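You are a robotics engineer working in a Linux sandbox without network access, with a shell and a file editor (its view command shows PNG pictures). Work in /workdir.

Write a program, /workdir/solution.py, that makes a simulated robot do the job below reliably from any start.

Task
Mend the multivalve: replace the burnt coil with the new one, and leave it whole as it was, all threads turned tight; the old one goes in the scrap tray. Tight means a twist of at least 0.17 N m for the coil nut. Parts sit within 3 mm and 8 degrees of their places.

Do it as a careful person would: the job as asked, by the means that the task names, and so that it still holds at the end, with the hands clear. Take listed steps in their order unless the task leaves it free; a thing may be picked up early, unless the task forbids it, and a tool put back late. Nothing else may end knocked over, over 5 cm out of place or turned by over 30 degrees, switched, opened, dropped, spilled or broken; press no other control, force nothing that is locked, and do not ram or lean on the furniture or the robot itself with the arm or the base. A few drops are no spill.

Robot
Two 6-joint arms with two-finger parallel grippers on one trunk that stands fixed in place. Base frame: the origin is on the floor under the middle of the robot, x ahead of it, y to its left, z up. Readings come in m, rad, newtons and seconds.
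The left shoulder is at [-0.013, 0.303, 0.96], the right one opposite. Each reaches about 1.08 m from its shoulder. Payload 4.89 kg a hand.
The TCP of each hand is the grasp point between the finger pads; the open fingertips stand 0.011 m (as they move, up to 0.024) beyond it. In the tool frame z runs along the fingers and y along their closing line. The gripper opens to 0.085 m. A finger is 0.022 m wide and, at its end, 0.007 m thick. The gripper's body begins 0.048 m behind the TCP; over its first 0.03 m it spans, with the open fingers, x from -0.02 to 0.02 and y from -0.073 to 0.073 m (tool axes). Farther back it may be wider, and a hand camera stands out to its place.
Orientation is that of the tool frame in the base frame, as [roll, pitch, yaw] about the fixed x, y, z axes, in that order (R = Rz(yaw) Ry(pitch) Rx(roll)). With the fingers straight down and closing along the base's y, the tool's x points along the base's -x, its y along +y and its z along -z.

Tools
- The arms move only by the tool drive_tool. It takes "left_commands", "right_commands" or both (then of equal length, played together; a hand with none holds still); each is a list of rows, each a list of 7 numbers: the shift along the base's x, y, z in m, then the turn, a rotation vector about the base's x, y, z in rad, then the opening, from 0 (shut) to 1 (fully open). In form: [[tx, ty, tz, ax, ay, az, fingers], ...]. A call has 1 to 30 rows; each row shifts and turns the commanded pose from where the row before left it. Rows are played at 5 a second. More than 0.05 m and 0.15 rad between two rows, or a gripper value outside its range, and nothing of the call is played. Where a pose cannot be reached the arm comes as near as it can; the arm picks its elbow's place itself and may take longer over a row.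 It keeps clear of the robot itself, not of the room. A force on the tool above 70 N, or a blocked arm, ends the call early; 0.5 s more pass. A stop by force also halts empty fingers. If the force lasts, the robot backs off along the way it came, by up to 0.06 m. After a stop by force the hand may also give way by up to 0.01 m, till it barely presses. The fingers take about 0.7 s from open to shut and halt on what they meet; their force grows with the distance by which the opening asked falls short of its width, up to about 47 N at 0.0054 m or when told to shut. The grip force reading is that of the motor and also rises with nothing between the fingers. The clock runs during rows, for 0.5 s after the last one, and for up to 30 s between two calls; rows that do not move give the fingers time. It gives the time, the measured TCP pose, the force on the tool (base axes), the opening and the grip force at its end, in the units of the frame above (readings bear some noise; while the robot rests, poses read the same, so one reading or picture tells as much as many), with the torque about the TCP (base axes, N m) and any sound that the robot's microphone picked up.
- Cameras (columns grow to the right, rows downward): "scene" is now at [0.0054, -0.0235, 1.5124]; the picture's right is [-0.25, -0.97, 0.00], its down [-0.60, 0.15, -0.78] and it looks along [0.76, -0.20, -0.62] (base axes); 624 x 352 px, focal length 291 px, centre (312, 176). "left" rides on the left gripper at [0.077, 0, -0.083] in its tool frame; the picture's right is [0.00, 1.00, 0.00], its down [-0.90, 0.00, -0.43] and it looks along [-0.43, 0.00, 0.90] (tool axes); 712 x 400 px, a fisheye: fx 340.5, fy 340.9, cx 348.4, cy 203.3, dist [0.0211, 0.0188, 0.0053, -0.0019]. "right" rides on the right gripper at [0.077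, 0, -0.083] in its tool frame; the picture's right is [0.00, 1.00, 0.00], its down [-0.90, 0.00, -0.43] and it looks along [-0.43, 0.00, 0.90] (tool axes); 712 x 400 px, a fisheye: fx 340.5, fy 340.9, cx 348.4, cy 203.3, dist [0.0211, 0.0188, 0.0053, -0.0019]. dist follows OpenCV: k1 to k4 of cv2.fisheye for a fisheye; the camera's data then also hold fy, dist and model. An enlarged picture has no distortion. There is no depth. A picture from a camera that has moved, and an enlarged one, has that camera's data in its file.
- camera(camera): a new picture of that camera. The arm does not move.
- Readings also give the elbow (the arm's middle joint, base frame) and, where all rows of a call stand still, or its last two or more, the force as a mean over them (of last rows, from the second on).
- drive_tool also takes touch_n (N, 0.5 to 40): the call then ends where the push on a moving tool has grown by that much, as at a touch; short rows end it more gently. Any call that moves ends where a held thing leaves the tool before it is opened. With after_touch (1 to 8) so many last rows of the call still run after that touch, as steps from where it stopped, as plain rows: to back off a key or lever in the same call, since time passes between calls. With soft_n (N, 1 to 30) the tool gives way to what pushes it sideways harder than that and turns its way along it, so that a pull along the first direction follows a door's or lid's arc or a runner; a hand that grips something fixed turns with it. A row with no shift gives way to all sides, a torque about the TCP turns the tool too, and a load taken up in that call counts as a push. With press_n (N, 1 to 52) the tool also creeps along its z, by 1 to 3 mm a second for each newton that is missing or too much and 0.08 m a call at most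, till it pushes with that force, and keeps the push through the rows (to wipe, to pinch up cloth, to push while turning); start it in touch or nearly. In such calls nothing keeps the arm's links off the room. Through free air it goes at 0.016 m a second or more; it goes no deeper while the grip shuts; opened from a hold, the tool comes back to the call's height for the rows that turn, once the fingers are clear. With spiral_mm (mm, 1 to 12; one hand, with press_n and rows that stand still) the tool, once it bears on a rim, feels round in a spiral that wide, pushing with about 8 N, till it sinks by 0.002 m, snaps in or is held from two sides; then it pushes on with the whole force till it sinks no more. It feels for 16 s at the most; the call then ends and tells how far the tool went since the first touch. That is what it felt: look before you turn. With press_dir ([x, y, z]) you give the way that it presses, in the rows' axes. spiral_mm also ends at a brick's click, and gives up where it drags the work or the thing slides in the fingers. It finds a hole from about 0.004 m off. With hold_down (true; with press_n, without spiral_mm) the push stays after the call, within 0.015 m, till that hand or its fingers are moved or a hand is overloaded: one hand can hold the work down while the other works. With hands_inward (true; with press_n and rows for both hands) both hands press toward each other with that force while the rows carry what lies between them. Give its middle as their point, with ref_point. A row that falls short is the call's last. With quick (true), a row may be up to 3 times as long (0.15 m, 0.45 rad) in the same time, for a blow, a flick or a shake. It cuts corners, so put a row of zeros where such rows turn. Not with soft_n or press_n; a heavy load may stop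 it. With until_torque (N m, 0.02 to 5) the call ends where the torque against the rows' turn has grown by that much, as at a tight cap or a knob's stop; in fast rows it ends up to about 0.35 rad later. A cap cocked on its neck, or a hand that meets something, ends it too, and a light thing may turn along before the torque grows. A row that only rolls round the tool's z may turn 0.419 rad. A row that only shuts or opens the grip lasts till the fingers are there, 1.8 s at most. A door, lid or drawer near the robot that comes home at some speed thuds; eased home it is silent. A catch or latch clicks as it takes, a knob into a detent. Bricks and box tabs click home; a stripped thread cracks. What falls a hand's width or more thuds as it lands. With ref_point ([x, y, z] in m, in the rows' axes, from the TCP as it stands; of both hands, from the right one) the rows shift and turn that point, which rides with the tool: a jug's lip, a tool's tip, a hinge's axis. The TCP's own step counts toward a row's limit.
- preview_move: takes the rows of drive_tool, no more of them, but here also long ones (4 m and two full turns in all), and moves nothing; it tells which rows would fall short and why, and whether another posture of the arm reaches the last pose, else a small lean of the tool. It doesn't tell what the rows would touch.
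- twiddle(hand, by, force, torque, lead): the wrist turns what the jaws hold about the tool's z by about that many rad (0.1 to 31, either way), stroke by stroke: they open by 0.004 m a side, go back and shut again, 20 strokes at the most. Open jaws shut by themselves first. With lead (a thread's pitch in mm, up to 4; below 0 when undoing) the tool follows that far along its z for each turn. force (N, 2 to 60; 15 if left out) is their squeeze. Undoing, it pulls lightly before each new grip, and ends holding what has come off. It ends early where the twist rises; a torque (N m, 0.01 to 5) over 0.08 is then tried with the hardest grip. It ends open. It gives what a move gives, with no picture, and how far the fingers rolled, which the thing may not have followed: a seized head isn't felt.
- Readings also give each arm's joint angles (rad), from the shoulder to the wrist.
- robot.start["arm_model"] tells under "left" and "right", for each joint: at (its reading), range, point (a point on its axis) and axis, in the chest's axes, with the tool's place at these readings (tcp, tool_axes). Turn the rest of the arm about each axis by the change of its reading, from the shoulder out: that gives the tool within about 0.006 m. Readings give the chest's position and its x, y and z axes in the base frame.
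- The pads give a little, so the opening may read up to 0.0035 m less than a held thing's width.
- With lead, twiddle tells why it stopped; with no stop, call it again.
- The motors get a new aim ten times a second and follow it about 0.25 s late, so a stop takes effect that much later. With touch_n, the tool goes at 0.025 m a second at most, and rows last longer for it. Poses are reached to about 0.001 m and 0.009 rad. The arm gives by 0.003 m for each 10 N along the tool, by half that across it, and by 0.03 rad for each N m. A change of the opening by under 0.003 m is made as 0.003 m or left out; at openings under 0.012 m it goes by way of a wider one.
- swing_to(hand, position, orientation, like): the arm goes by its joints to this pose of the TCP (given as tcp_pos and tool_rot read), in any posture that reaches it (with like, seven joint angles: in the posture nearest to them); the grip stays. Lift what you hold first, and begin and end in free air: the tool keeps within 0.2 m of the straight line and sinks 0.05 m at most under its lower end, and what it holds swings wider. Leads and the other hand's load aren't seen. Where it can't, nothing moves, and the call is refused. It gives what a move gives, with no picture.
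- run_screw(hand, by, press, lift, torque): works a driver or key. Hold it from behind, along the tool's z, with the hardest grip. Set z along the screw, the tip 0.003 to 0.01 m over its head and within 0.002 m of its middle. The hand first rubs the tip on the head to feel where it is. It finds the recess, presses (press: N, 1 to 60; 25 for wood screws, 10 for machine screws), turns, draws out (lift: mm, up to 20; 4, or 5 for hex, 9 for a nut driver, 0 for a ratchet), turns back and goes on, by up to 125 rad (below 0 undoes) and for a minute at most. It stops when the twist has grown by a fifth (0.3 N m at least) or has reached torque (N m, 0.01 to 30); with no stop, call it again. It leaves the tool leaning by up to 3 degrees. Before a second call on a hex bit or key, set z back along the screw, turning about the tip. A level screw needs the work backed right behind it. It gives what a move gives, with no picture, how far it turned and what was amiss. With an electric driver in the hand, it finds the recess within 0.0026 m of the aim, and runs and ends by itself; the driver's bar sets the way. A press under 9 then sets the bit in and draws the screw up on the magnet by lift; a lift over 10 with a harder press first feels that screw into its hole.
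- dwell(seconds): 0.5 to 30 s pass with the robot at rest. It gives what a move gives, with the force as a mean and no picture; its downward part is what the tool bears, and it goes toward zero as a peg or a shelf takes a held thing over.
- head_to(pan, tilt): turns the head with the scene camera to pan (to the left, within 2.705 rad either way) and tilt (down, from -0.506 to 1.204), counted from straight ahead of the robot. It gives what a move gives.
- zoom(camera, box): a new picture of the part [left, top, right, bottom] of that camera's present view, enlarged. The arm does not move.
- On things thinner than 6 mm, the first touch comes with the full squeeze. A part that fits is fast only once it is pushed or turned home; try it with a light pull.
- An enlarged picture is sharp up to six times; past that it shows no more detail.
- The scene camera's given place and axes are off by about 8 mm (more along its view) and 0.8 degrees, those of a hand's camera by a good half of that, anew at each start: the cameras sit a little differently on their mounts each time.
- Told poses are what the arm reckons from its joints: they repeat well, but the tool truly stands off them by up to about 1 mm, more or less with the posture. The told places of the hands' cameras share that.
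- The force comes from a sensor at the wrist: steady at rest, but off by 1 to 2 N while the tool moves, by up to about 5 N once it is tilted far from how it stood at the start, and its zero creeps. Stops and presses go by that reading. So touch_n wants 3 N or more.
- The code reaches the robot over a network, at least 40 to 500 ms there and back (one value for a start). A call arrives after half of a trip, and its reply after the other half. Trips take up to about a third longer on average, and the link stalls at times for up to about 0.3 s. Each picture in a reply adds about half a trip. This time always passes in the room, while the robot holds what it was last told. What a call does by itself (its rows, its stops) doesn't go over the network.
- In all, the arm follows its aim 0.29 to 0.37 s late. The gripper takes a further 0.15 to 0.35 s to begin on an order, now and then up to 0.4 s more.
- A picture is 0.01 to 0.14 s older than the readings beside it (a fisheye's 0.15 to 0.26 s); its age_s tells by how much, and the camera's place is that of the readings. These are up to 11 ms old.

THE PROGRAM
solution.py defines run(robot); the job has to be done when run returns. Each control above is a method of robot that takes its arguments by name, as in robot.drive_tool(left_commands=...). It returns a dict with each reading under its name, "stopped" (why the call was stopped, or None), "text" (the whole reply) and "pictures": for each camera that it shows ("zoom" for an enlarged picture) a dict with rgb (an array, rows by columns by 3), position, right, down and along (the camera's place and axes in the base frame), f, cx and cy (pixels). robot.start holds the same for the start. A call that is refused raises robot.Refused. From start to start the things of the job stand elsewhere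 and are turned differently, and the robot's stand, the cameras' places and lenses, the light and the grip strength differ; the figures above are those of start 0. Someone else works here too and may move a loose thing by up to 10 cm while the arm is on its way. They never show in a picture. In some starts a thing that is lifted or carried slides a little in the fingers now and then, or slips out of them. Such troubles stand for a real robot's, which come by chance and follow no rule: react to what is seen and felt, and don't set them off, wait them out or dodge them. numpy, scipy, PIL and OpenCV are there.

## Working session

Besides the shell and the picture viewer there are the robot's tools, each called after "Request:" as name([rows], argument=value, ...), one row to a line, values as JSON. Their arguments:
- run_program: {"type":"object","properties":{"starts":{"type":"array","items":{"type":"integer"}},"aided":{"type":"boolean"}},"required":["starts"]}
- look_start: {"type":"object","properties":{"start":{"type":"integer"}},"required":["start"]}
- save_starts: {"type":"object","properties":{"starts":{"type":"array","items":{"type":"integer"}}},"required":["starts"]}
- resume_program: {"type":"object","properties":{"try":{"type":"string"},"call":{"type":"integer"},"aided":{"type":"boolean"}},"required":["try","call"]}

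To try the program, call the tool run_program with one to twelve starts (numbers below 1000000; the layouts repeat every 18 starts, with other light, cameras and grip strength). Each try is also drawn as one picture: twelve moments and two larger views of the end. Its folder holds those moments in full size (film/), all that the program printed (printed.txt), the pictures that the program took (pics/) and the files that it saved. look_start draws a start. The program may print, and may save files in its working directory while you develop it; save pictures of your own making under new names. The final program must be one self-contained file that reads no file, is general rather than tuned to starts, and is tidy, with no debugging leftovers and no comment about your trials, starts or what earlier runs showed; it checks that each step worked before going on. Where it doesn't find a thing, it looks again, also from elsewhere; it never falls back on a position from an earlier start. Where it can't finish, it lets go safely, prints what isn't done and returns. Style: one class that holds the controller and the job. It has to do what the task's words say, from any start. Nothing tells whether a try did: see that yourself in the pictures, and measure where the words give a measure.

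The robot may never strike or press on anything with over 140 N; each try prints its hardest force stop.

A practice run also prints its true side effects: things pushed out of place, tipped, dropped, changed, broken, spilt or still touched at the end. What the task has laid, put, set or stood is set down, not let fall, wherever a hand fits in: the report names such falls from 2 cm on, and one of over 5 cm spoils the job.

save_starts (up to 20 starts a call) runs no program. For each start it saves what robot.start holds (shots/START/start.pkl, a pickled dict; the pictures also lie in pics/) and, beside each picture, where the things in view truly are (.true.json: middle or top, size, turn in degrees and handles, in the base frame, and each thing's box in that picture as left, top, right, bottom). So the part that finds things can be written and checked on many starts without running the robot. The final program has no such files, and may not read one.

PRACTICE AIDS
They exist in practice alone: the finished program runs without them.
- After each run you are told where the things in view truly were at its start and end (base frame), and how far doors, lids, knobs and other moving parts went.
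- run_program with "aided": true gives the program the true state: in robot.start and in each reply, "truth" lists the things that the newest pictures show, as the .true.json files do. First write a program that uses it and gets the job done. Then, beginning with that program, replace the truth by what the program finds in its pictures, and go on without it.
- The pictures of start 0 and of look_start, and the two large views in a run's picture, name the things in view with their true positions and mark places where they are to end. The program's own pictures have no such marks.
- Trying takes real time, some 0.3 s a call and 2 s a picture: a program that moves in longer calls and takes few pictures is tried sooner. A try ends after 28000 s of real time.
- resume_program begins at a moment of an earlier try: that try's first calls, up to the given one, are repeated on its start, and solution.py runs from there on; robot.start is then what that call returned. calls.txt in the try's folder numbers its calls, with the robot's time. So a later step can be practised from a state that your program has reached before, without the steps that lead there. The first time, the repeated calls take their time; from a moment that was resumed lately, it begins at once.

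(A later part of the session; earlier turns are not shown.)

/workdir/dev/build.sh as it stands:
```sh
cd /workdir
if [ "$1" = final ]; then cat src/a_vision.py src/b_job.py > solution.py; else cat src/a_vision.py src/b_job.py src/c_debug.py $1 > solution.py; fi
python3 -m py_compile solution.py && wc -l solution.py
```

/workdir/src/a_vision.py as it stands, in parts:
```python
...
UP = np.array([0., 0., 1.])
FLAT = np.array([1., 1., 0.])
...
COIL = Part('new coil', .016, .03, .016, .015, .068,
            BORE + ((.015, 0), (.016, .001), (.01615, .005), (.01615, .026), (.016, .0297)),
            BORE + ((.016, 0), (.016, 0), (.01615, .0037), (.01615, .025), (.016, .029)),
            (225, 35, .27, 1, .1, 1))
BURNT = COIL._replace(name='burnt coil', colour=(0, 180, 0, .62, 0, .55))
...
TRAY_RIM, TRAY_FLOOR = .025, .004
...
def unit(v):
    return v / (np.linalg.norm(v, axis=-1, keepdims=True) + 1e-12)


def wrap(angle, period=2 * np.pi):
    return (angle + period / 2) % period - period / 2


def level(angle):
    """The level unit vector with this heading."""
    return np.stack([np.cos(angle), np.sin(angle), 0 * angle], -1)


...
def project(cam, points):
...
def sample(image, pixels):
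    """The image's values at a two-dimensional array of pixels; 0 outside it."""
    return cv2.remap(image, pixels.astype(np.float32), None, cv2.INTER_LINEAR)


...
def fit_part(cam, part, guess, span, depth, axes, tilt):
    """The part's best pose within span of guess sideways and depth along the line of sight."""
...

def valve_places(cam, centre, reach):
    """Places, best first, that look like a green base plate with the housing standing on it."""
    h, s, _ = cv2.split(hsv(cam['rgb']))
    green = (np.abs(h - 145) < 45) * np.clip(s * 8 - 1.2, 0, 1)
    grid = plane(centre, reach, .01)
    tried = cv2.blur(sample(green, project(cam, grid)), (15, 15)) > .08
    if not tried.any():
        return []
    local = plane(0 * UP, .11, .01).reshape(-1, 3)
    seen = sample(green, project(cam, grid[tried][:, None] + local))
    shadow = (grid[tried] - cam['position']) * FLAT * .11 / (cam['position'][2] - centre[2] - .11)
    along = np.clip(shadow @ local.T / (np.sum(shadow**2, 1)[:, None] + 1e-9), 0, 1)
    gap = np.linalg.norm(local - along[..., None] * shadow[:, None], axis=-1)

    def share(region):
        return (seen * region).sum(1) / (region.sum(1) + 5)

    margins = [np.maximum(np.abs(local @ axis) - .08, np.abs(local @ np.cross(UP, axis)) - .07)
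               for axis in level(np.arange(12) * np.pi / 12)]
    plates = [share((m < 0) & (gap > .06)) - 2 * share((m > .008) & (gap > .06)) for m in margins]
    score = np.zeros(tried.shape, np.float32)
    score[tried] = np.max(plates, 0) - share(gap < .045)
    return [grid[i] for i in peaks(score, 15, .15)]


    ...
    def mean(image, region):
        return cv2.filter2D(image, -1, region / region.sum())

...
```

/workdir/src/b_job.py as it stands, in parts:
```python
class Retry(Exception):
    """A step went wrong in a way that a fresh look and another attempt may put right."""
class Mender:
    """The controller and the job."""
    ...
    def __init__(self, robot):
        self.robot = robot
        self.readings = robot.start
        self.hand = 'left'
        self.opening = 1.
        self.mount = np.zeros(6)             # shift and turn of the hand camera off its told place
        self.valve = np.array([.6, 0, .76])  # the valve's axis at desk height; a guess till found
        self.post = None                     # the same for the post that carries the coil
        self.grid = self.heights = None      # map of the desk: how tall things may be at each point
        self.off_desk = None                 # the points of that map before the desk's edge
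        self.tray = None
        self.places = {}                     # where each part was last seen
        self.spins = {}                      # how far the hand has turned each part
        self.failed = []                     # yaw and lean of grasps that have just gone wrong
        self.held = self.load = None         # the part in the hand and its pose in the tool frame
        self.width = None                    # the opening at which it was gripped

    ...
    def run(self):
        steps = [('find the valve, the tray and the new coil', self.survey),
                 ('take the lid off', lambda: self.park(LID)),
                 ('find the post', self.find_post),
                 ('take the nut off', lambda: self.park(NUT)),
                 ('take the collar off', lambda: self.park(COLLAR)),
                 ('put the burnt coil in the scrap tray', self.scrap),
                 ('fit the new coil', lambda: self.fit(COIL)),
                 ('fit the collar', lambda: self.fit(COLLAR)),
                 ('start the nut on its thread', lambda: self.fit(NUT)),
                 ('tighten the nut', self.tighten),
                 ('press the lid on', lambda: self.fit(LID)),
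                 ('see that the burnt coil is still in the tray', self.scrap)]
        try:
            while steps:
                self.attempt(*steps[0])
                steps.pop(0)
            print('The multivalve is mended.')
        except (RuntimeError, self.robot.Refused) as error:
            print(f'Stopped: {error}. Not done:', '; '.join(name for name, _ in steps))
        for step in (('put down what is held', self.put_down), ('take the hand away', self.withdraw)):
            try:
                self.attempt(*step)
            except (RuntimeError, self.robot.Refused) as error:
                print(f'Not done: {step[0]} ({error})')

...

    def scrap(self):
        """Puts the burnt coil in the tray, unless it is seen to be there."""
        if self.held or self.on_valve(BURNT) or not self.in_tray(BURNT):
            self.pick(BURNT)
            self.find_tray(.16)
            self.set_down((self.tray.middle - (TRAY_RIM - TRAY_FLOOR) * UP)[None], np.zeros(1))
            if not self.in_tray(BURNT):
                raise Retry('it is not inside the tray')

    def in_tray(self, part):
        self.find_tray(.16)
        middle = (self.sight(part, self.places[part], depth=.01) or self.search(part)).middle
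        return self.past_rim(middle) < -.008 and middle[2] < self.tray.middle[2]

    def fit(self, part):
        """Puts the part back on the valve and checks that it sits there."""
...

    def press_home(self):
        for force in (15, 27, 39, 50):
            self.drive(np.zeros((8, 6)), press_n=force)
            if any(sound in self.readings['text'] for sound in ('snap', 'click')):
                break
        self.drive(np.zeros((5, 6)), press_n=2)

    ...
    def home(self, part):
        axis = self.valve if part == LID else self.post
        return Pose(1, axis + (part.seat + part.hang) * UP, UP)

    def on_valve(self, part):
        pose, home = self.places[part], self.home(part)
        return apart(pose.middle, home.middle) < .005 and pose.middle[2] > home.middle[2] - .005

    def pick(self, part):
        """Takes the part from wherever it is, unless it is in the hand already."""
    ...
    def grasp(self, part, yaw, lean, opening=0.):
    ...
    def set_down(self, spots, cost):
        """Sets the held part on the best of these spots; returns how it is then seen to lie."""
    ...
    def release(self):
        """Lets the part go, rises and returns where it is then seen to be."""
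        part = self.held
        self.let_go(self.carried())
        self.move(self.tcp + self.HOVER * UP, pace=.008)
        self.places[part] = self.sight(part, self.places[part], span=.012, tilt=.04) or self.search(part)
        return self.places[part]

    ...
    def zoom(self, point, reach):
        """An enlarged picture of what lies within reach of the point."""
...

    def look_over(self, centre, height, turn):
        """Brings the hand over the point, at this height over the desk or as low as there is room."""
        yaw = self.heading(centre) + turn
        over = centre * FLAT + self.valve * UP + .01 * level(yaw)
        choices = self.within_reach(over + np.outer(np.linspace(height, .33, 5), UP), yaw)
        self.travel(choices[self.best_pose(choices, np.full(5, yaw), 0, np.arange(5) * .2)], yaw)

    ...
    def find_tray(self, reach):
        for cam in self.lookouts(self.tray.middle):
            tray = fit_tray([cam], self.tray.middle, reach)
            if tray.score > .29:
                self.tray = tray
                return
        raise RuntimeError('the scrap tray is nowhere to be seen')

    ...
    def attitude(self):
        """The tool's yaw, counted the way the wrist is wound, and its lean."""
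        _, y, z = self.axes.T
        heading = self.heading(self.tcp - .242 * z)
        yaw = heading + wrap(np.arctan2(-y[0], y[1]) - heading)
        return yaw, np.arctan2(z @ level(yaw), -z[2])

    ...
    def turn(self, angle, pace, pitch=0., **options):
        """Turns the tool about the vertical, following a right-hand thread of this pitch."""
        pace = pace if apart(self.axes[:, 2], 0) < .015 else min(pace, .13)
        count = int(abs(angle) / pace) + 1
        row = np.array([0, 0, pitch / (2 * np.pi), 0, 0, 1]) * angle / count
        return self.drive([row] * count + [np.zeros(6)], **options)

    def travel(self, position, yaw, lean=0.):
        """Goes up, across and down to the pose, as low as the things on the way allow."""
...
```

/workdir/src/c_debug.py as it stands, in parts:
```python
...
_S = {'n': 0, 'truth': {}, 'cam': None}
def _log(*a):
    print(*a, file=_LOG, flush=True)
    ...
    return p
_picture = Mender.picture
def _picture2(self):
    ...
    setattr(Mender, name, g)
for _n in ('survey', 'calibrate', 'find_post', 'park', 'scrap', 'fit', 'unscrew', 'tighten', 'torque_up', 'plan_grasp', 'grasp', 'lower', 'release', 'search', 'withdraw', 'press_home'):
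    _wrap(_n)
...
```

View /tmp/a.png

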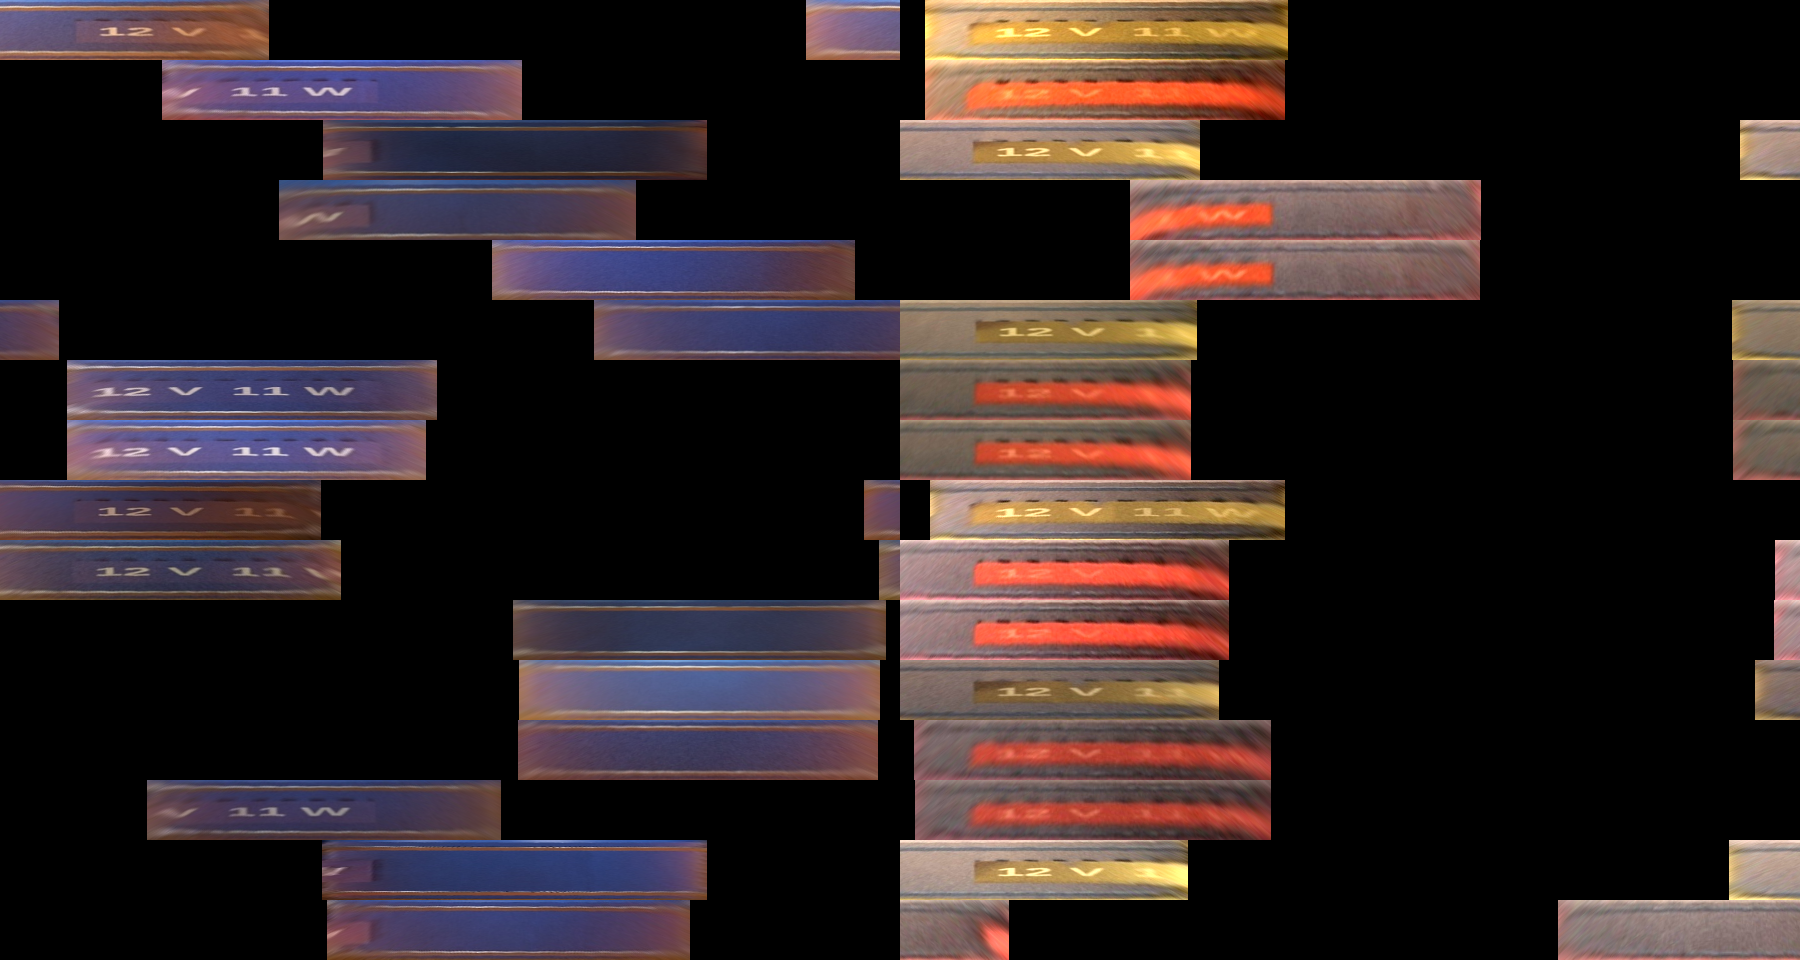

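View /workdir/runs/023_start14/film.png

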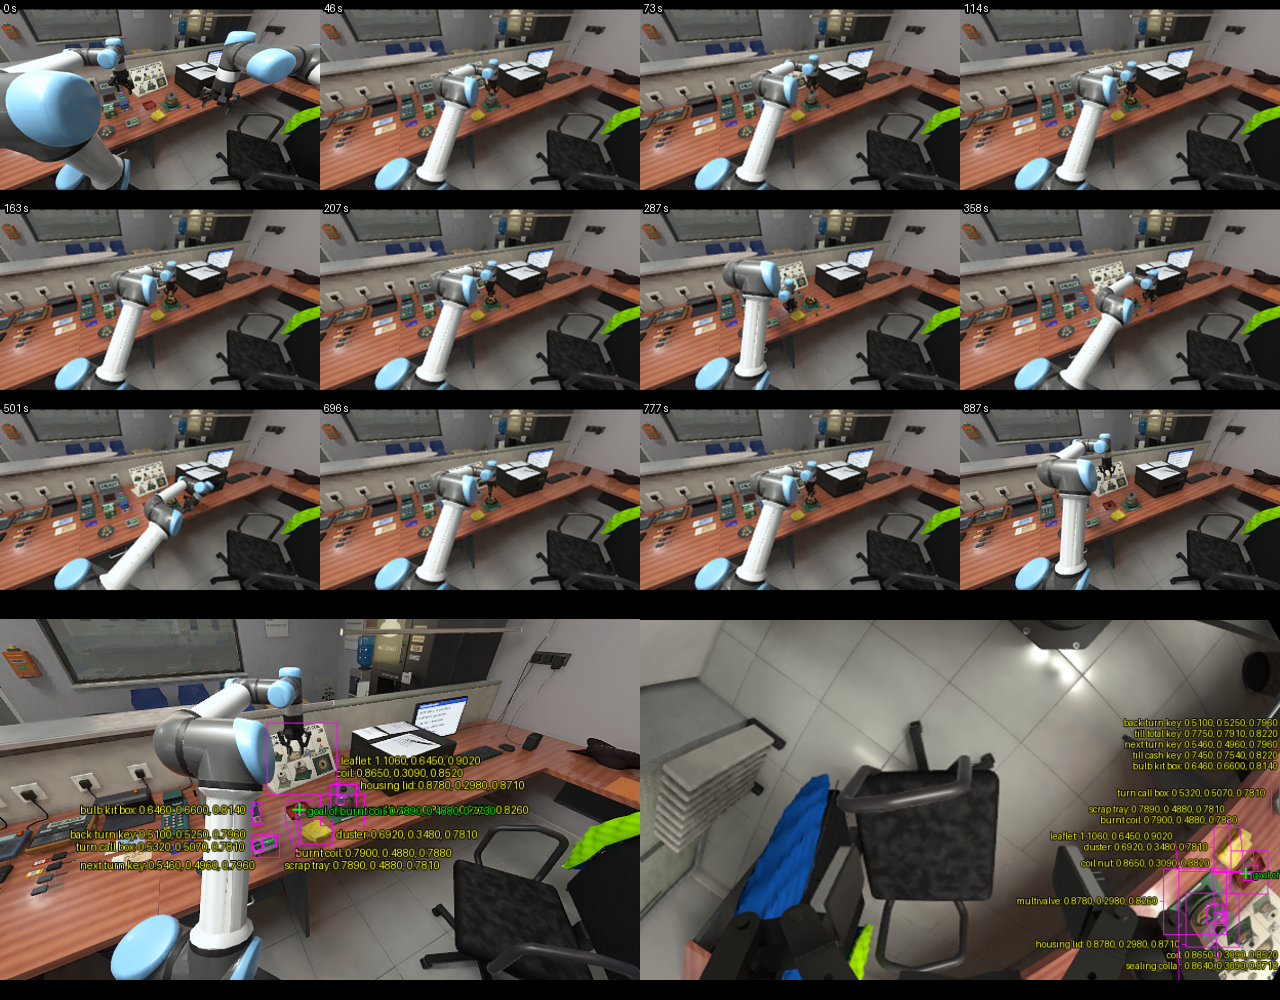

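```bash
cd /workdir && python3 - <<'E'
p='src/a_vision.py'; s=open(p).read()
s=s.replace('''def valve_places(cam, centre, reach):''','''def lettering(cam, middle):
    """The print on the near side of an upright coil, unrolled to one column for each degree."""
    outward = level(np.radians(np.arange(360)))
    points = middle + COIL.radius * outward + np.linspace(.006, -.008, 48)[:, None, None] * UP
    grey = np.log(sample(cam['rgb'], project(cam, points)).mean(2) + 10)
    ink = cv2.morphologyEx(cv2.GaussianBlur(grey, (0, 0), .8), cv2.MORPH_TOPHAT, np.ones((9, 9)))
    return np.sqrt(ink) * np.clip(outward @ unit((cam['position'] - middle) * FLAT) - .55, 0, .3)


def turn_between(old, new):
    """The turn that lays the new lettering on the old, and how alike they then are (up to 1)."""
    old, new = (np.fft.fft2(ink - ink.mean(1, keepdims=True), norm='ortho') for ink in (old, new))
    likeness = np.fft.fft2(new * old.conj()).real.max(0) / np.linalg.norm(old) / np.linalg.norm(new)
    return wrap(np.radians(likeness.argmax())), likeness.max()


def valve_places(cam, centre, reach):''')
open(p,'w').write(s)
p='src/b_job.py'; s=open(p).read()
s=s.replace("""                 ('put the burnt coil in the scrap tray', self.scrap),
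                 ('fit the new coil', lambda: self.fit(COIL)),
""","""                 ('note which way the burnt coil faces', self.note_label),
                 ('put the burnt coil in the scrap tray', self.scrap),
                 ('fit the new coil', lambda: self.fit(COIL)),
                 ('turn the new coil the same way', self.match_label),
""")
s=s.replace("('see that the burnt coil is still in the tray', self.scrap)]","('see that the burnt coil is still in the tray', self.check_scrap)]")
s=s.replace("""        self.tray = None
""","""        self.tray = None                     # the pose of the scrap tray's rim
        self.label = None                    # the lettering round the burnt coil as it sat
""")
a=s.index("    def scrap(self):"); b=s.index("    def in_tray(self, part):")
s=s[:a]+'''    def scrap(self):
        self.pick(BURNT)
        self.find_tray(.16)
        self.set_down((self.tray.middle - (TRAY_RIM - TRAY_FLOOR) * UP)[None], np.zeros(1))
        if not self.in_tray(BURNT):
            raise Retry('it is not inside the tray')

    def check_scrap(self):
        if self.held or not self.in_tray(BURNT):
            self.scrap()

'''+s[b:]
s=s.replace('''    def press_home(self):''','''    def note_label(self):
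        self.label = self.look_round(BURNT)

    def match_label(self):
        """Turns the new coil on the post until its label faces the way the burnt one's did."""
        if self.held or not self.on_valve(COIL):
            self.fit(COIL)
        for _ in range(3):
            angle, likeness = turn_between(self.label, self.look_round(COIL))
            if likeness < .3:
                break
            if abs(angle) < .08:
                return
            self.grasp(COIL, self.heading(self.post) - angle / 2, 0.)
            self.turn(angle, .13, ref_point=list((self.post - self.tcp) * FLAT))
            self.release()
        print('The label of the new coil may not face the way the old one did.')

    def press_home(self):''')
s=s.replace('''    def look_over(self, centre, height, turn):''','''    def look_round(self, part):
        """The lettering all round the coil that sits on the post."""
        middle, heading, views = self.home(part).middle, self.heading(self.post), []
        for wound in np.copysign(np.pi / 4, self.attitude[0] - heading) * np.array([3, 1, -1, -3]):
            self.travel(middle + (self.HOVER + .02) * UP, heading + wound)
            cam = self.zoom(middle, 2 * part.radius)
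            views.append(lettering(cam, fit_part(cam, part, middle, .004, .003, [UP], 0).middle))
        return sum(views)

    def look_over(self, centre, height, turn):''')
open(p,'w').write(s)
p='src/c_debug.py'; s=open(p).read()
s=s.replace("_picture = Mender.picture","""_turn_between = turn_between
def turn_between(a, b):
    r = _turn_between(a, b); T = _S['all']; _S['nl'] = _S.get('nl', 0) + 1
    _log('  LABEL turn %.0f likeness %.2f' % (np.degrees(r[0]), r[1]), 'true %.0f' % wrap(T['multivalve']['yaw'] - T['coil']['yaw'], 360))
    pickle.dump((a, b), open('label%d.pkl' % _S['nl'], 'wb'))
    return r
_picture = Mender.picture""",1).replace("'withdraw', 'press_home'","'withdraw', 'press_home', 'match_label', 'note_label'")
open(p,'w').write(s)
E
sh dev/build.sh; python3 - <<'E'
exec(open('/workdir/src/a_vision.py').read())
a=np.random.rand(48,360); print(turn_between(np.roll(a,30,1),a), np.radians(30))
E
```

```text
1285 solution.py
(np.float64(0.5235987755982987), np.float64(1.0000000000000004)) 0.5235987755982988
```

```bash
cd /workdir && python3 - <<'E'
p='src/b_job.py'; s=open(p).read()
s=s.replace("""        for wound in np.copysign(np.pi / 4, self.attitude[0] - heading) * np.array([3, 1, -1, -3]):
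            self.travel(middle + (self.HOVER + .02) * UP, heading + wound)
""","""        self.travel(middle + (self.HOVER + .02) * UP, heading)
        for wound in np.radians([-135, -45, 45, 135]):
            self.turn(heading + wound - self.attitude[0], .4)
""")
open(p,'w').write(s)
E
sh dev/build.sh
```

```text
1286 solution.py
```

Request:
run_program(starts=[41,42,43,44,45,46], aided=true)

```text
start 41: the program ran to its end; ended at 567 s after 288 calls; force stops 0; side effects: none; picture: runs/024_start41/film.png
truly, at the start (base frame, m): coil middle [0.85, 0.163, 0.784], turned 40.0 degrees; sealing collar middle [0.753, 0.386, 0.872], turned -48.0 degrees; coil nut middle [0.753, 0.386, 0.884], turned 99.0 degrees; housing lid middle [0.765, 0.373, 0.871], turned -48.0 degrees; burnt coil middle [0.753, 0.386, 0.852], turned -48.0 degrees; scrap top [0.705, 0.575, 0.773], turned -45.0 degrees; next turn key middle [0.465, 0.617, 0.796], slid to -0.0 (shut 0.0, open 0.003); back turn key middle [0.434, 0.652, 0.796], slid to -0.0 (shut 0.0, open 0.003); turn call box middle [0.453, 0.631, 0.781], turned -48.0 degrees; duster middle [0.588, 0.45, 0.781], its own corners [[0.586, 0.517, 0.772], [0.576, 0.512, 0.778], [0.557, 0.515, 0.779], [0.582, 0.517, 0.79]], 29% lying open; coin middle [0.329, 0.757, 0.774], turned -138.0 degrees; coin middle [0.3, 0.763, 0.774], turned -138.0 degrees; coin middle [0.344, 0.782, 0.774], turned -138.0 degrees; bulb kit box middle [0.587, 0.765, 0.814], turned -135.0 degrees; coin dish middle [0.319, 0.78, 0.778], turned -138.0 degrees
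truly, at the end (base frame, m): coil middle [0.916, 0.211, 0.784], turned 40.0 degrees; sealing collar middle [0.915, 0.298, 0.774], turned -32.0 degrees; coil nut middle [0.839, 0.493, 0.775], turned -53.0 degrees; housing lid middle [0.945, 0.433, 0.809], turned -46.0 degrees; burnt coil middle [0.705, 0.573, 0.788], turned -31.0 degrees; scrap top [0.705, 0.575, 0.773], turned -45.0 degrees; quotation sheet middle [1.107, 0.112, 1.002], its own corners [[1.066, 0.289, 1.001], [0.927, 0.132, 1.002], [1.149, -0.065, 1.001], [1.288, 0.092, 1.001]], 100% lying open; multivalve middle [0.765, 0.373, 0.826], turned -48.0 degrees; pen middle [1.151, 0.047, 1.006], turned -103.0 degrees; delivery note middle [1.229, 0.313, 1.002], its own corners [[1.229, 0.417, 1.002], [1.124, 0.313, 1.002], [1.229, 0.208, 1.001], [1.334, 0.313, 1.001]], 100% lying open; desk printer middle [1.23, 0.132, 0.885], turned -48.0 degrees
truly, parts that move: next turn key slides from 0 (shut) to 3 (open) mm: -0 at the start, -0 to -0 on the way, -0 at the end; back turn key slides from 0 (shut) to 3 (open) mm: -0 at the start, -0 to -0 on the way, -0 at the end; till cash key slides from 0 (shut) to 3 (open) mm: -0 at the start, -0 to -0 on the way, -0 at the end; till total key slides from 0 (shut) to 3 (open) mm: -0 at the start, -0 to -0 on the way, -0 at the end; till void key slides from 0 (shut) to 3 (open) mm: -0 at the start, -0 to -0 on the way, -0 at the end
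Trying again to fit the new coil: the arm met something on its way down
Trying again to fit the new coil: the arm met something on its way down
Trying again to fit the new coil: the arm met something on its way down
Trying again to fit the new coil: the arm met something on its way down
Trying again to fit the new coil: the arm met something on its way down
Trying again to fit the new coil: the arm met something on its way down
Trying again to fit the new coil: the arm met something on its way down
Trying again to fit the new coil: the arm met something on its way down
Stopped: could not fit the new coil. Not done: fit the new coil; turn the new coil the same way; fit the collar; start the nut on its thread; tighten the nut; press the lid on; see that the burnt coil is still in the tray

start 42: the program ran to its end; ended at 851 s after 433 calls; force stops 0; side effects: none; picture: runs/024_start42/film.png
truly, at the start (base frame, m): coil middle [0.941, 0.068, 0.768], turned -112.0 degrees; sealing collar middle [0.881, 0.292, 0.855], turned -41.0 degrees; coil nut middle [0.881, 0.292, 0.867], turned 68.0 degrees; housing lid middle [0.894, 0.281, 0.855], turned -41.0 degrees; burnt coil middle [0.881, 0.292, 0.836], turned -41.0 degrees; scrap top [0.81, 0.474, 0.757], turned -38.0 degrees; next turn key middle [0.566, 0.487, 0.78], slid to -0.0 (shut 0.0, open 0.003); back turn key middle [0.532, 0.518, 0.78], slid to -0.0 (shut 0.0, open 0.003); turn call box middle [0.553, 0.499, 0.765], turned -41.0 degrees; duster middle [0.709, 0.336, 0.764], its own corners [[0.699, 0.402, 0.756], [0.689, 0.396, 0.761], [0.671, 0.397, 0.762], [0.695, 0.402, 0.774]], 29% lying open
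truly, at the end (base frame, m): coil middle [0.881, 0.292, 0.836], turned -42.0 degrees; sealing collar middle [0.881, 0.293, 0.855], turned -41.0 degrees; coil nut middle [0.881, 0.292, 0.866], turned 6.0 degrees; housing lid middle [0.894, 0.281, 0.855], turned -23.0 degrees; burnt coil middle [0.808, 0.474, 0.772], turned -4.0 degrees; scrap top [0.81, 0.474, 0.757], turned -38.0 degrees; scrap tray middle [0.81, 0.474, 0.765], turned -38.0 degrees; duster middle [0.709, 0.336, 0.764], its own corners [[0.699, 0.402, 0.756], [0.689, 0.396, 0.761], [0.671, 0.397, 0.762], [0.695, 0.402, 0.774]], 29% lying open; multivalve middle [0.894, 0.281, 0.81], turned -41.0 degrees; bulb kit box middle [0.67, 0.649, 0.788], turned -36.0 degrees; till cash key middle [0.772, 0.741, 0.806], slid to -0.0 (shut 0.0, open 0.003); leaflet middle [1.11, 0.558, 0.885], turned -45.0 degrees; next turn key middle [0.566, 0.487, 0.78], slid to -0.0 (shut 0.0, open 0.003); till total key middle [0.803, 0.777, 0.806], slid to -0.0 (shut 0.0, open 0.003); turn call box middle [0.553, 0.499, 0.765], turned -41.0 degrees; back turn key middle [0.532, 0.518, 0.78], slid to -0.0 (shut 0.0, open 0.003)
truly, parts that move: next turn key slides from 0 (shut) to 3 (open) mm: -0 at the start, -0 to -0 on the way, -0 at the end; back turn key slides from 0 (shut) to 3 (open) mm: -0 at the start, -0 to -0 on the way, -0 at the end; till cash key slides from 0 (shut) to 3 (open) mm: -0 at the start, -0 to -0 on the way, -0 at the end; till total key slides from 0 (shut) to 3 (open) mm: -0 at the start, -0 to -0 on the way, -0 at the end; till void key slides from 0 (shut) to 3 (open) mm: -0 at the start, -0 to -0 on the way, -0 at the end; till no sale key slides from 0 (shut) to 3 (open) mm: -0 at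 the start, -0 to -0 on the way, -0 at the end
The multivalve is mended.

start 43: the program ran to its end; ended at 757 s after 399 calls; force stops 0; side effects: none; picture: runs/024_start43/film.png
truly, at the start (base frame, m): coil middle [0.78, -0.442, 0.772], turned -77.0 degrees; sealing collar middle [0.81, -0.286, 0.859], turned -86.0 degrees; coil nut middle [0.81, -0.286, 0.87], turned -86.0 degrees; housing lid middle [0.812, -0.303, 0.859], turned -86.0 degrees; burnt coil middle [0.81, -0.286, 0.84], turned -86.0 degrees; scrap top [0.888, -0.107, 0.761], turned -83.0 degrees; next turn key middle [0.725, 0.074, 0.784], slid to -0.0 (shut 0.0, open 0.003); back turn key middle [0.722, 0.12, 0.784], slid to -0.0 (shut 0.0, open 0.003); turn call box middle [0.724, 0.092, 0.769], turned -86.0 degrees; duster middle [0.72, -0.134, 0.768], its own corners [[0.759, -0.08, 0.76], [0.748, -0.077, 0.765], [0.735, -0.064, 0.766], [0.756, -0.078, 0.778]], 29% lying open; quotation sheet middle [0.92, -0.717, 0.989], its own corners [[0.998, -0.552, 0.988], [0.791, -0.588, 0.989], [0.842, -0.881, 0.989], [1.049, -0.845, 0.989]], 100% lying open; coin middle [0.704, 0.267, 0.762], turned -176.0 degrees
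truly, at the end (base frame, m): coil middle [0.81, -0.287, 0.84], turned -86.0 degrees; sealing collar middle [0.81, -0.287, 0.859], turned -87.0 degrees; coil nut middle [0.81, -0.286, 0.87], turned 83.0 degrees; housing lid middle [0.811, -0.303, 0.859], turned -85.0 degrees; burnt coil middle [0.886, -0.117, 0.776], turned -75.0 degrees; scrap top [0.888, -0.107, 0.761], turned -83.0 degrees; scrap tray middle [0.888, -0.107, 0.769], turned -83.0 degrees; duster middle [0.72, -0.134, 0.768], its own corners [[0.759, -0.08, 0.76], [0.748, -0.077, 0.765], [0.735, -0.064, 0.766], [0.756, -0.078, 0.778]], 29% lying open; multivalve middle [0.811, -0.303, 0.814], turned -86.0 degrees; next turn key middle [0.725, 0.074, 0.784], slid to -0.0 (shut 0.0, open 0.003); bulb kit box middle [0.913, 0.115, 0.792], turned -81.0 degrees; turn call box middle [0.724, 0.092, 0.769], turned -86.0 degrees; back turn key middle [0.722, 0.12, 0.784], slid to -0.0 (shut 0.0, open 0.003); till cash key middle [1.05, 0.108, 0.81], slid to -0.0 (shut 0.0, open 0.003); till total key middle [1.098, 0.112, 0.81], slid to -0.0 (shut 0.0, open 0.003)
truly, parts that move: next turn key slides from 0 (shut) to 3 (open) mm: -0 at the start, -0 to -0 on the way, -0 at the end; back turn key slides from 0 (shut) to 3 (open) mm: -0 at the start, -0 to -0 on the way, -0 at the end; till cash key slides from 0 (shut) to 3 (open) mm: -0 at the start, -0 to -0 on the way, -0 at the end; till total key slides from 0 (shut) to 3 (open) mm: -0 at the start, -0 to -0 on the way, -0 at the end; till void key slides from 0 (shut) to 3 (open) mm: -0 at the start, -0 to -0 on the way, -0 at the end
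The multivalve is mended.

start 44: the program ran to its end; ended at 836 s after 398 calls; force stops 0; side effects: none; picture: runs/024_start44/film.png
truly, at the start (base frame, m): coil middle [0.829, 0.233, 0.773], turned -69.0 degrees; sealing collar middle [0.698, 0.403, 0.86], turned -48.0 degrees; coil nut middle [0.698, 0.403, 0.871], turned -48.0 degrees; housing lid middle [0.709, 0.391, 0.86], turned -48.0 degrees; burnt coil middle [0.698, 0.403, 0.841], turned -48.0 degrees; scrap top [0.649, 0.592, 0.762], turned -45.0 degrees; next turn key middle [0.409, 0.633, 0.785], slid to -0.0 (shut 0.0, open 0.003); back turn key middle [0.378, 0.668, 0.785], slid to -0.0 (shut 0.0, open 0.003); turn call box middle [0.397, 0.647, 0.77], turned -48.0 degrees; duster middle [0.533, 0.467, 0.769], its own corners [[0.53, 0.533, 0.761], [0.52, 0.529, 0.766], [0.502, 0.531, 0.767], [0.527, 0.533, 0.779]], 29% lying open; coin middle [0.273, 0.772, 0.763], turned -138.0 degrees; coin middle [0.244, 0.778, 0.763], turned -138.0 degrees
truly, at the end (base frame, m): coil middle [0.698, 0.403, 0.841], turned -49.0 degrees; sealing collar middle [0.699, 0.403, 0.86], turned -51.0 degrees; coil nut middle [0.698, 0.403, 0.871], turned 107.0 degrees; housing lid middle [0.709, 0.39, 0.86], turned -48.0 degrees; burnt coil middle [0.648, 0.591, 0.777], turned -30.0 degrees; scrap top [0.649, 0.592, 0.762], turned -45.0 degrees; scrap tray middle [0.649, 0.592, 0.77], turned -45.0 degrees; duster middle [0.533, 0.467, 0.769], its own corners [[0.53, 0.533, 0.761], [0.52, 0.529, 0.766], [0.502, 0.531, 0.767], [0.527, 0.533, 0.779]], 29% lying open; multivalve middle [0.709, 0.39, 0.815], turned -48.0 degrees; bulb kit box middle [0.531, 0.782, 0.793], turned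 -43.0 degrees; till cash key middle [0.642, 0.861, 0.811], slid to -0.0 (shut 0.0, open 0.003); next turn key middle [0.409, 0.633, 0.785], slid to -0.0 (shut 0.0, open 0.003); till total key middle [0.678, 0.893, 0.811], slid to -0.0 (shut 0.0, open 0.003); turn call box middle [0.397, 0.647, 0.77], turned -48.0 degrees; back turn key middle [0.378, 0.668, 0.785], slid to -0.0 (shut 0.0, open 0.003); till void key middle [0.713, 0.926, 0.811], slid to -0.0 (shut 0.0, open 0.003)
truly, parts that move: next turn key slides from 0 (shut) to 3 (open) mm: -0 at the start, -0 to -0 on the way, -0 at the end; back turn key slides from 0 (shut) to 3 (open) mm: -0 at the start, -0 to -0 on the way, -0 at the end; till cash key slides from 0 (shut) to 3 (open) mm: -0 at the start, -0 to -0 on the way, -0 at the end; till total key slides from 0 (shut) to 3 (open) mm: -0 at the start, -0 to -0 on the way, -0 at the end; till void key slides from 0 (shut) to 3 (open) mm: -0 at the start, -0 to -0 on the way, -0 at the end; till no sale key slides from 0 (shut) to 3 (open) mm: -0 at the start, -0 to -0 on the way, -0 at the end
The multivalve is mended.

start 45: the program ran to its end; ended at 836 s after 421 calls; force stops 0; side effects: none; picture: runs/024_start45/film.png
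truly, at the start (base frame, m): coil middle [0.959, 0.087, 0.767], turned 68.0 degrees; sealing collar middle [0.884, 0.235, 0.855], turned -46.0 degrees; coil nut middle [0.884, 0.235, 0.865], turned -46.0 degrees; housing lid middle [0.896, 0.223, 0.854], turned -46.0 degrees; burnt coil middle [0.884, 0.235, 0.835], turned -46.0 degrees; scrap top [0.829, 0.422, 0.756], turned -43.0 degrees; next turn key middle [0.588, 0.457, 0.779], slid to -0.0 (shut 0.0, open 0.003); back turn key middle [0.556, 0.49, 0.779], slid to -0.0 (shut 0.0, open 0.003); turn call box middle [0.575, 0.47, 0.764], turned -46.0 degrees; duster middle [0.717, 0.294, 0.764], its own corners [[0.712, 0.36, 0.755], [0.702, 0.355, 0.761], [0.684, 0.357, 0.762], [0.709, 0.36, 0.773]], 29% lying open; coin middle [0.448, 0.591, 0.757], turned -136.0 degrees
truly, at the end (base frame, m): coil middle [0.885, 0.235, 0.835], turned -48.0 degrees; sealing collar middle [0.884, 0.235, 0.855], turned -46.0 degrees; coil nut middle [0.884, 0.235, 0.865], turned 128.0 degrees; housing lid middle [0.896, 0.223, 0.854], turned -45.0 degrees; burnt coil middle [0.828, 0.421, 0.771], turned -32.0 degrees; scrap top [0.829, 0.422, 0.756], turned -43.0 degrees; scrap tray middle [0.829, 0.422, 0.765], turned -43.0 degrees; duster middle [0.717, 0.294, 0.764], its own corners [[0.712, 0.36, 0.755], [0.702, 0.355, 0.761], [0.684, 0.357, 0.762], [0.709, 0.36, 0.773]], 29% lying open; bulb kit box middle [0.705, 0.609, 0.797], turned 48.0 degrees; multivalve middle [0.896, 0.223, 0.809], turned -46.0 degrees; till cash key middle [0.814, 0.691, 0.805], slid to -0.0 (shut 0.0, open 0.003); next turn key middle [0.588, 0.457, 0.779], slid to -0.0 (shut 0.0, open 0.003); till total key middle [0.849, 0.725, 0.805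], slid to -0.0 (shut 0.0, open 0.003); turn call box middle [0.575, 0.47, 0.764], turned -46.0 degrees; back turn key middle [0.556, 0.49, 0.779], slid to -0.0 (shut 0.0, open 0.003); till void key middle [0.884, 0.758, 0.805], slid to -0.0 (shut 0.0, open 0.003)
truly, parts that move: next turn key slides from 0 (shut) to 3 (open) mm: -0 at the start, -0 to -0 on the way, -0 at the end; back turn key slides from 0 (shut) to 3 (open) mm: -0 at the start, -0 to -0 on the way, -0 at the end; till cash key slides from 0 (shut) to 3 (open) mm: -0 at the start, -0 to -0 on the way, -0 at the end; till total key slides from 0 (shut) to 3 (open) mm: -0 at the start, -0 to -0 on the way, -0 at the end; till void key slides from 0 (shut) to 3 (open) mm: -0 at the start, -0 to -0 on the way, -0 at the end
The multivalve is mended.

start 46: the program ran to its end; ended at 831 s after 401 calls; force stops 0; side effects: none; picture: runs/024_start46/film.png
truly, at the start (base frame, m): coil middle [0.915, 0.285, 0.779], turned 77.0 degrees; sealing collar middle [0.747, 0.333, 0.867], turned -47.0 degrees; coil nut middle [0.747, 0.333, 0.878], turned 178.0 degrees; housing lid middle [0.759, 0.321, 0.866], turned -47.0 degrees; burnt coil middle [0.747, 0.333, 0.847], turned -47.0 degrees; scrap top [0.695, 0.521, 0.768], turned -44.0 degrees; next turn key middle [0.455, 0.56, 0.791], slid to -0.0 (shut 0.0, open 0.003); back turn key middle [0.424, 0.593, 0.791], slid to -0.0 (shut 0.0, open 0.003); turn call box middle [0.443, 0.573, 0.776], turned -47.0 degrees; duster middle [0.581, 0.395, 0.776], its own corners [[0.578, 0.461, 0.767], [0.568, 0.456, 0.773], [0.549, 0.459, 0.774], [0.574, 0.461, 0.785]], 29% lying open; bulb kit box middle [0.575, 0.709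, 0.799], turned -42.0 degrees; scrap tray middle [0.695, 0.521, 0.777], turned -44.0 degrees
truly, at the end (base frame, m): coil middle [0.747, 0.334, 0.847], turned -48.0 degrees; sealing collar middle [0.747, 0.333, 0.867], turned -49.0 degrees; coil nut middle [0.747, 0.333, 0.877], turned 56.0 degrees; housing lid middle [0.759, 0.321, 0.866], turned -48.0 degrees; burnt coil middle [0.699, 0.525, 0.783], turned -138.0 degrees; scrap top [0.695, 0.521, 0.768], turned -44.0 degrees; scrap tray middle [0.695, 0.521, 0.777], turned -44.0 degrees; duster middle [0.581, 0.395, 0.776], its own corners [[0.578, 0.461, 0.767], [0.568, 0.456, 0.773], [0.549, 0.459, 0.774], [0.574, 0.461, 0.785]], 29% lying open; multivalve middle [0.759, 0.321, 0.821], turned -47.0 degrees; bulb kit box middle [0.575, 0.709, 0.799], turned -42.0 degrees; till cash key middle [0.686, 0.79, 0.817], slid to -0.0 (shut 0.0, open 0.003); next turn key middle [0.455, 0.56, 0.791], slid to -0.0 (shut 0.0, open 0.003); till total key middle [0.721, 0.823, 0.817], slid to -0.0 (shut 0.0, open 0.003); turn call box middle [0.443, 0.573, 0.776], turned -47.0 degrees; leaflet middle [1.028, 0.637, 0.897], turned -46.0 degrees; back turn key middle [0.424, 0.593, 0.791], slid to -0.0 (shut 0.0, open 0.003)
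truly, parts that move: next turn key slides from 0 (shut) to 3 (open) mm: -0 at the start, -0 to -0 on the way, -0 at the end; back turn key slides from 0 (shut) to 3 (open) mm: -0 at the start, -0 to -0 on the way, -0 at the end; till cash key slides from 0 (shut) to 3 (open) mm: -0 at the start, -0 to -0 on the way, -0 at the end; till total key slides from 0 (shut) to 3 (open) mm: -0 at the start, -0 to -0 on the way, -0 at the end; till void key slides from 0 (shut) to 3 (open) mm: -0 at the start, -0 to -0 on the way, -0 at the end; till no sale key slides from 0 (shut) to 3 (open) mm: -0 at the start, -0 to -0 on the way, -0 at the end
Trying again to start the nut on its thread: the nut slipped out of the fingers
The multivalve is mended.
```

```bash
cd /workdir && ls && wc -l src/* && ls runs/024_start41 && grep -n "FIT" runs/024_start41/log.txt | head
```

```text
__pycache__
dev
old
pics
runs
shots
solution.py
src
start0
  374 src/a_vision.py
  815 src/b_job.py
   97 src/c_debug.py
 1286 total
calls.txt
film
film.png
log.txt
map.pkl
pics
printed.txt
see001.pkl
see002.pkl
see003.pkl
see004.pkl
see005.pkl
see006.pkl
see007.pkl
see008.pkl
see009.pkl
see010.pkl
see011.pkl
see012.pkl
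see013.pkl
see014.pkl
see015.pkl
see016.pkl
see017.pkl
see018.pkl
see019.pkl
see020.pkl
see021.pkl
see022.pkl
see023.pkl
see024.pkl
see025.pkl
see026.pkl
see027.pkl
see028.pkl
see029.pkl
see030.pkl
see031.pkl
see032.pkl
see033.pkl
see034.pkl
see035.pkl
see036.pkl
see037.pkl
see038.pkl
see039.pkl
see040.pkl
see041.pkl
see042.pkl
see043.pkl
see044.pkl
see045.pkl
see046.pkl
see047.pkl
see048.pkl
see049.pkl
see050.pkl
see051.pkl
see052.pkl
see053.pkl
see054.pkl
see055.pkl
see056.pkl
see057.pkl
see058.pkl
see059.pkl
see060.pkl
see061.pkl
see062.pkl
see063.pkl
solution.py
224:FIT new coil t=320
245:FIT new coil t=352
265:FIT new coil t=381
283:FIT new coil t=410
302:FIT new coil t=442
322:FIT new coil t=472
343:FIT new coil t=504
362:FIT new coil t=534
```

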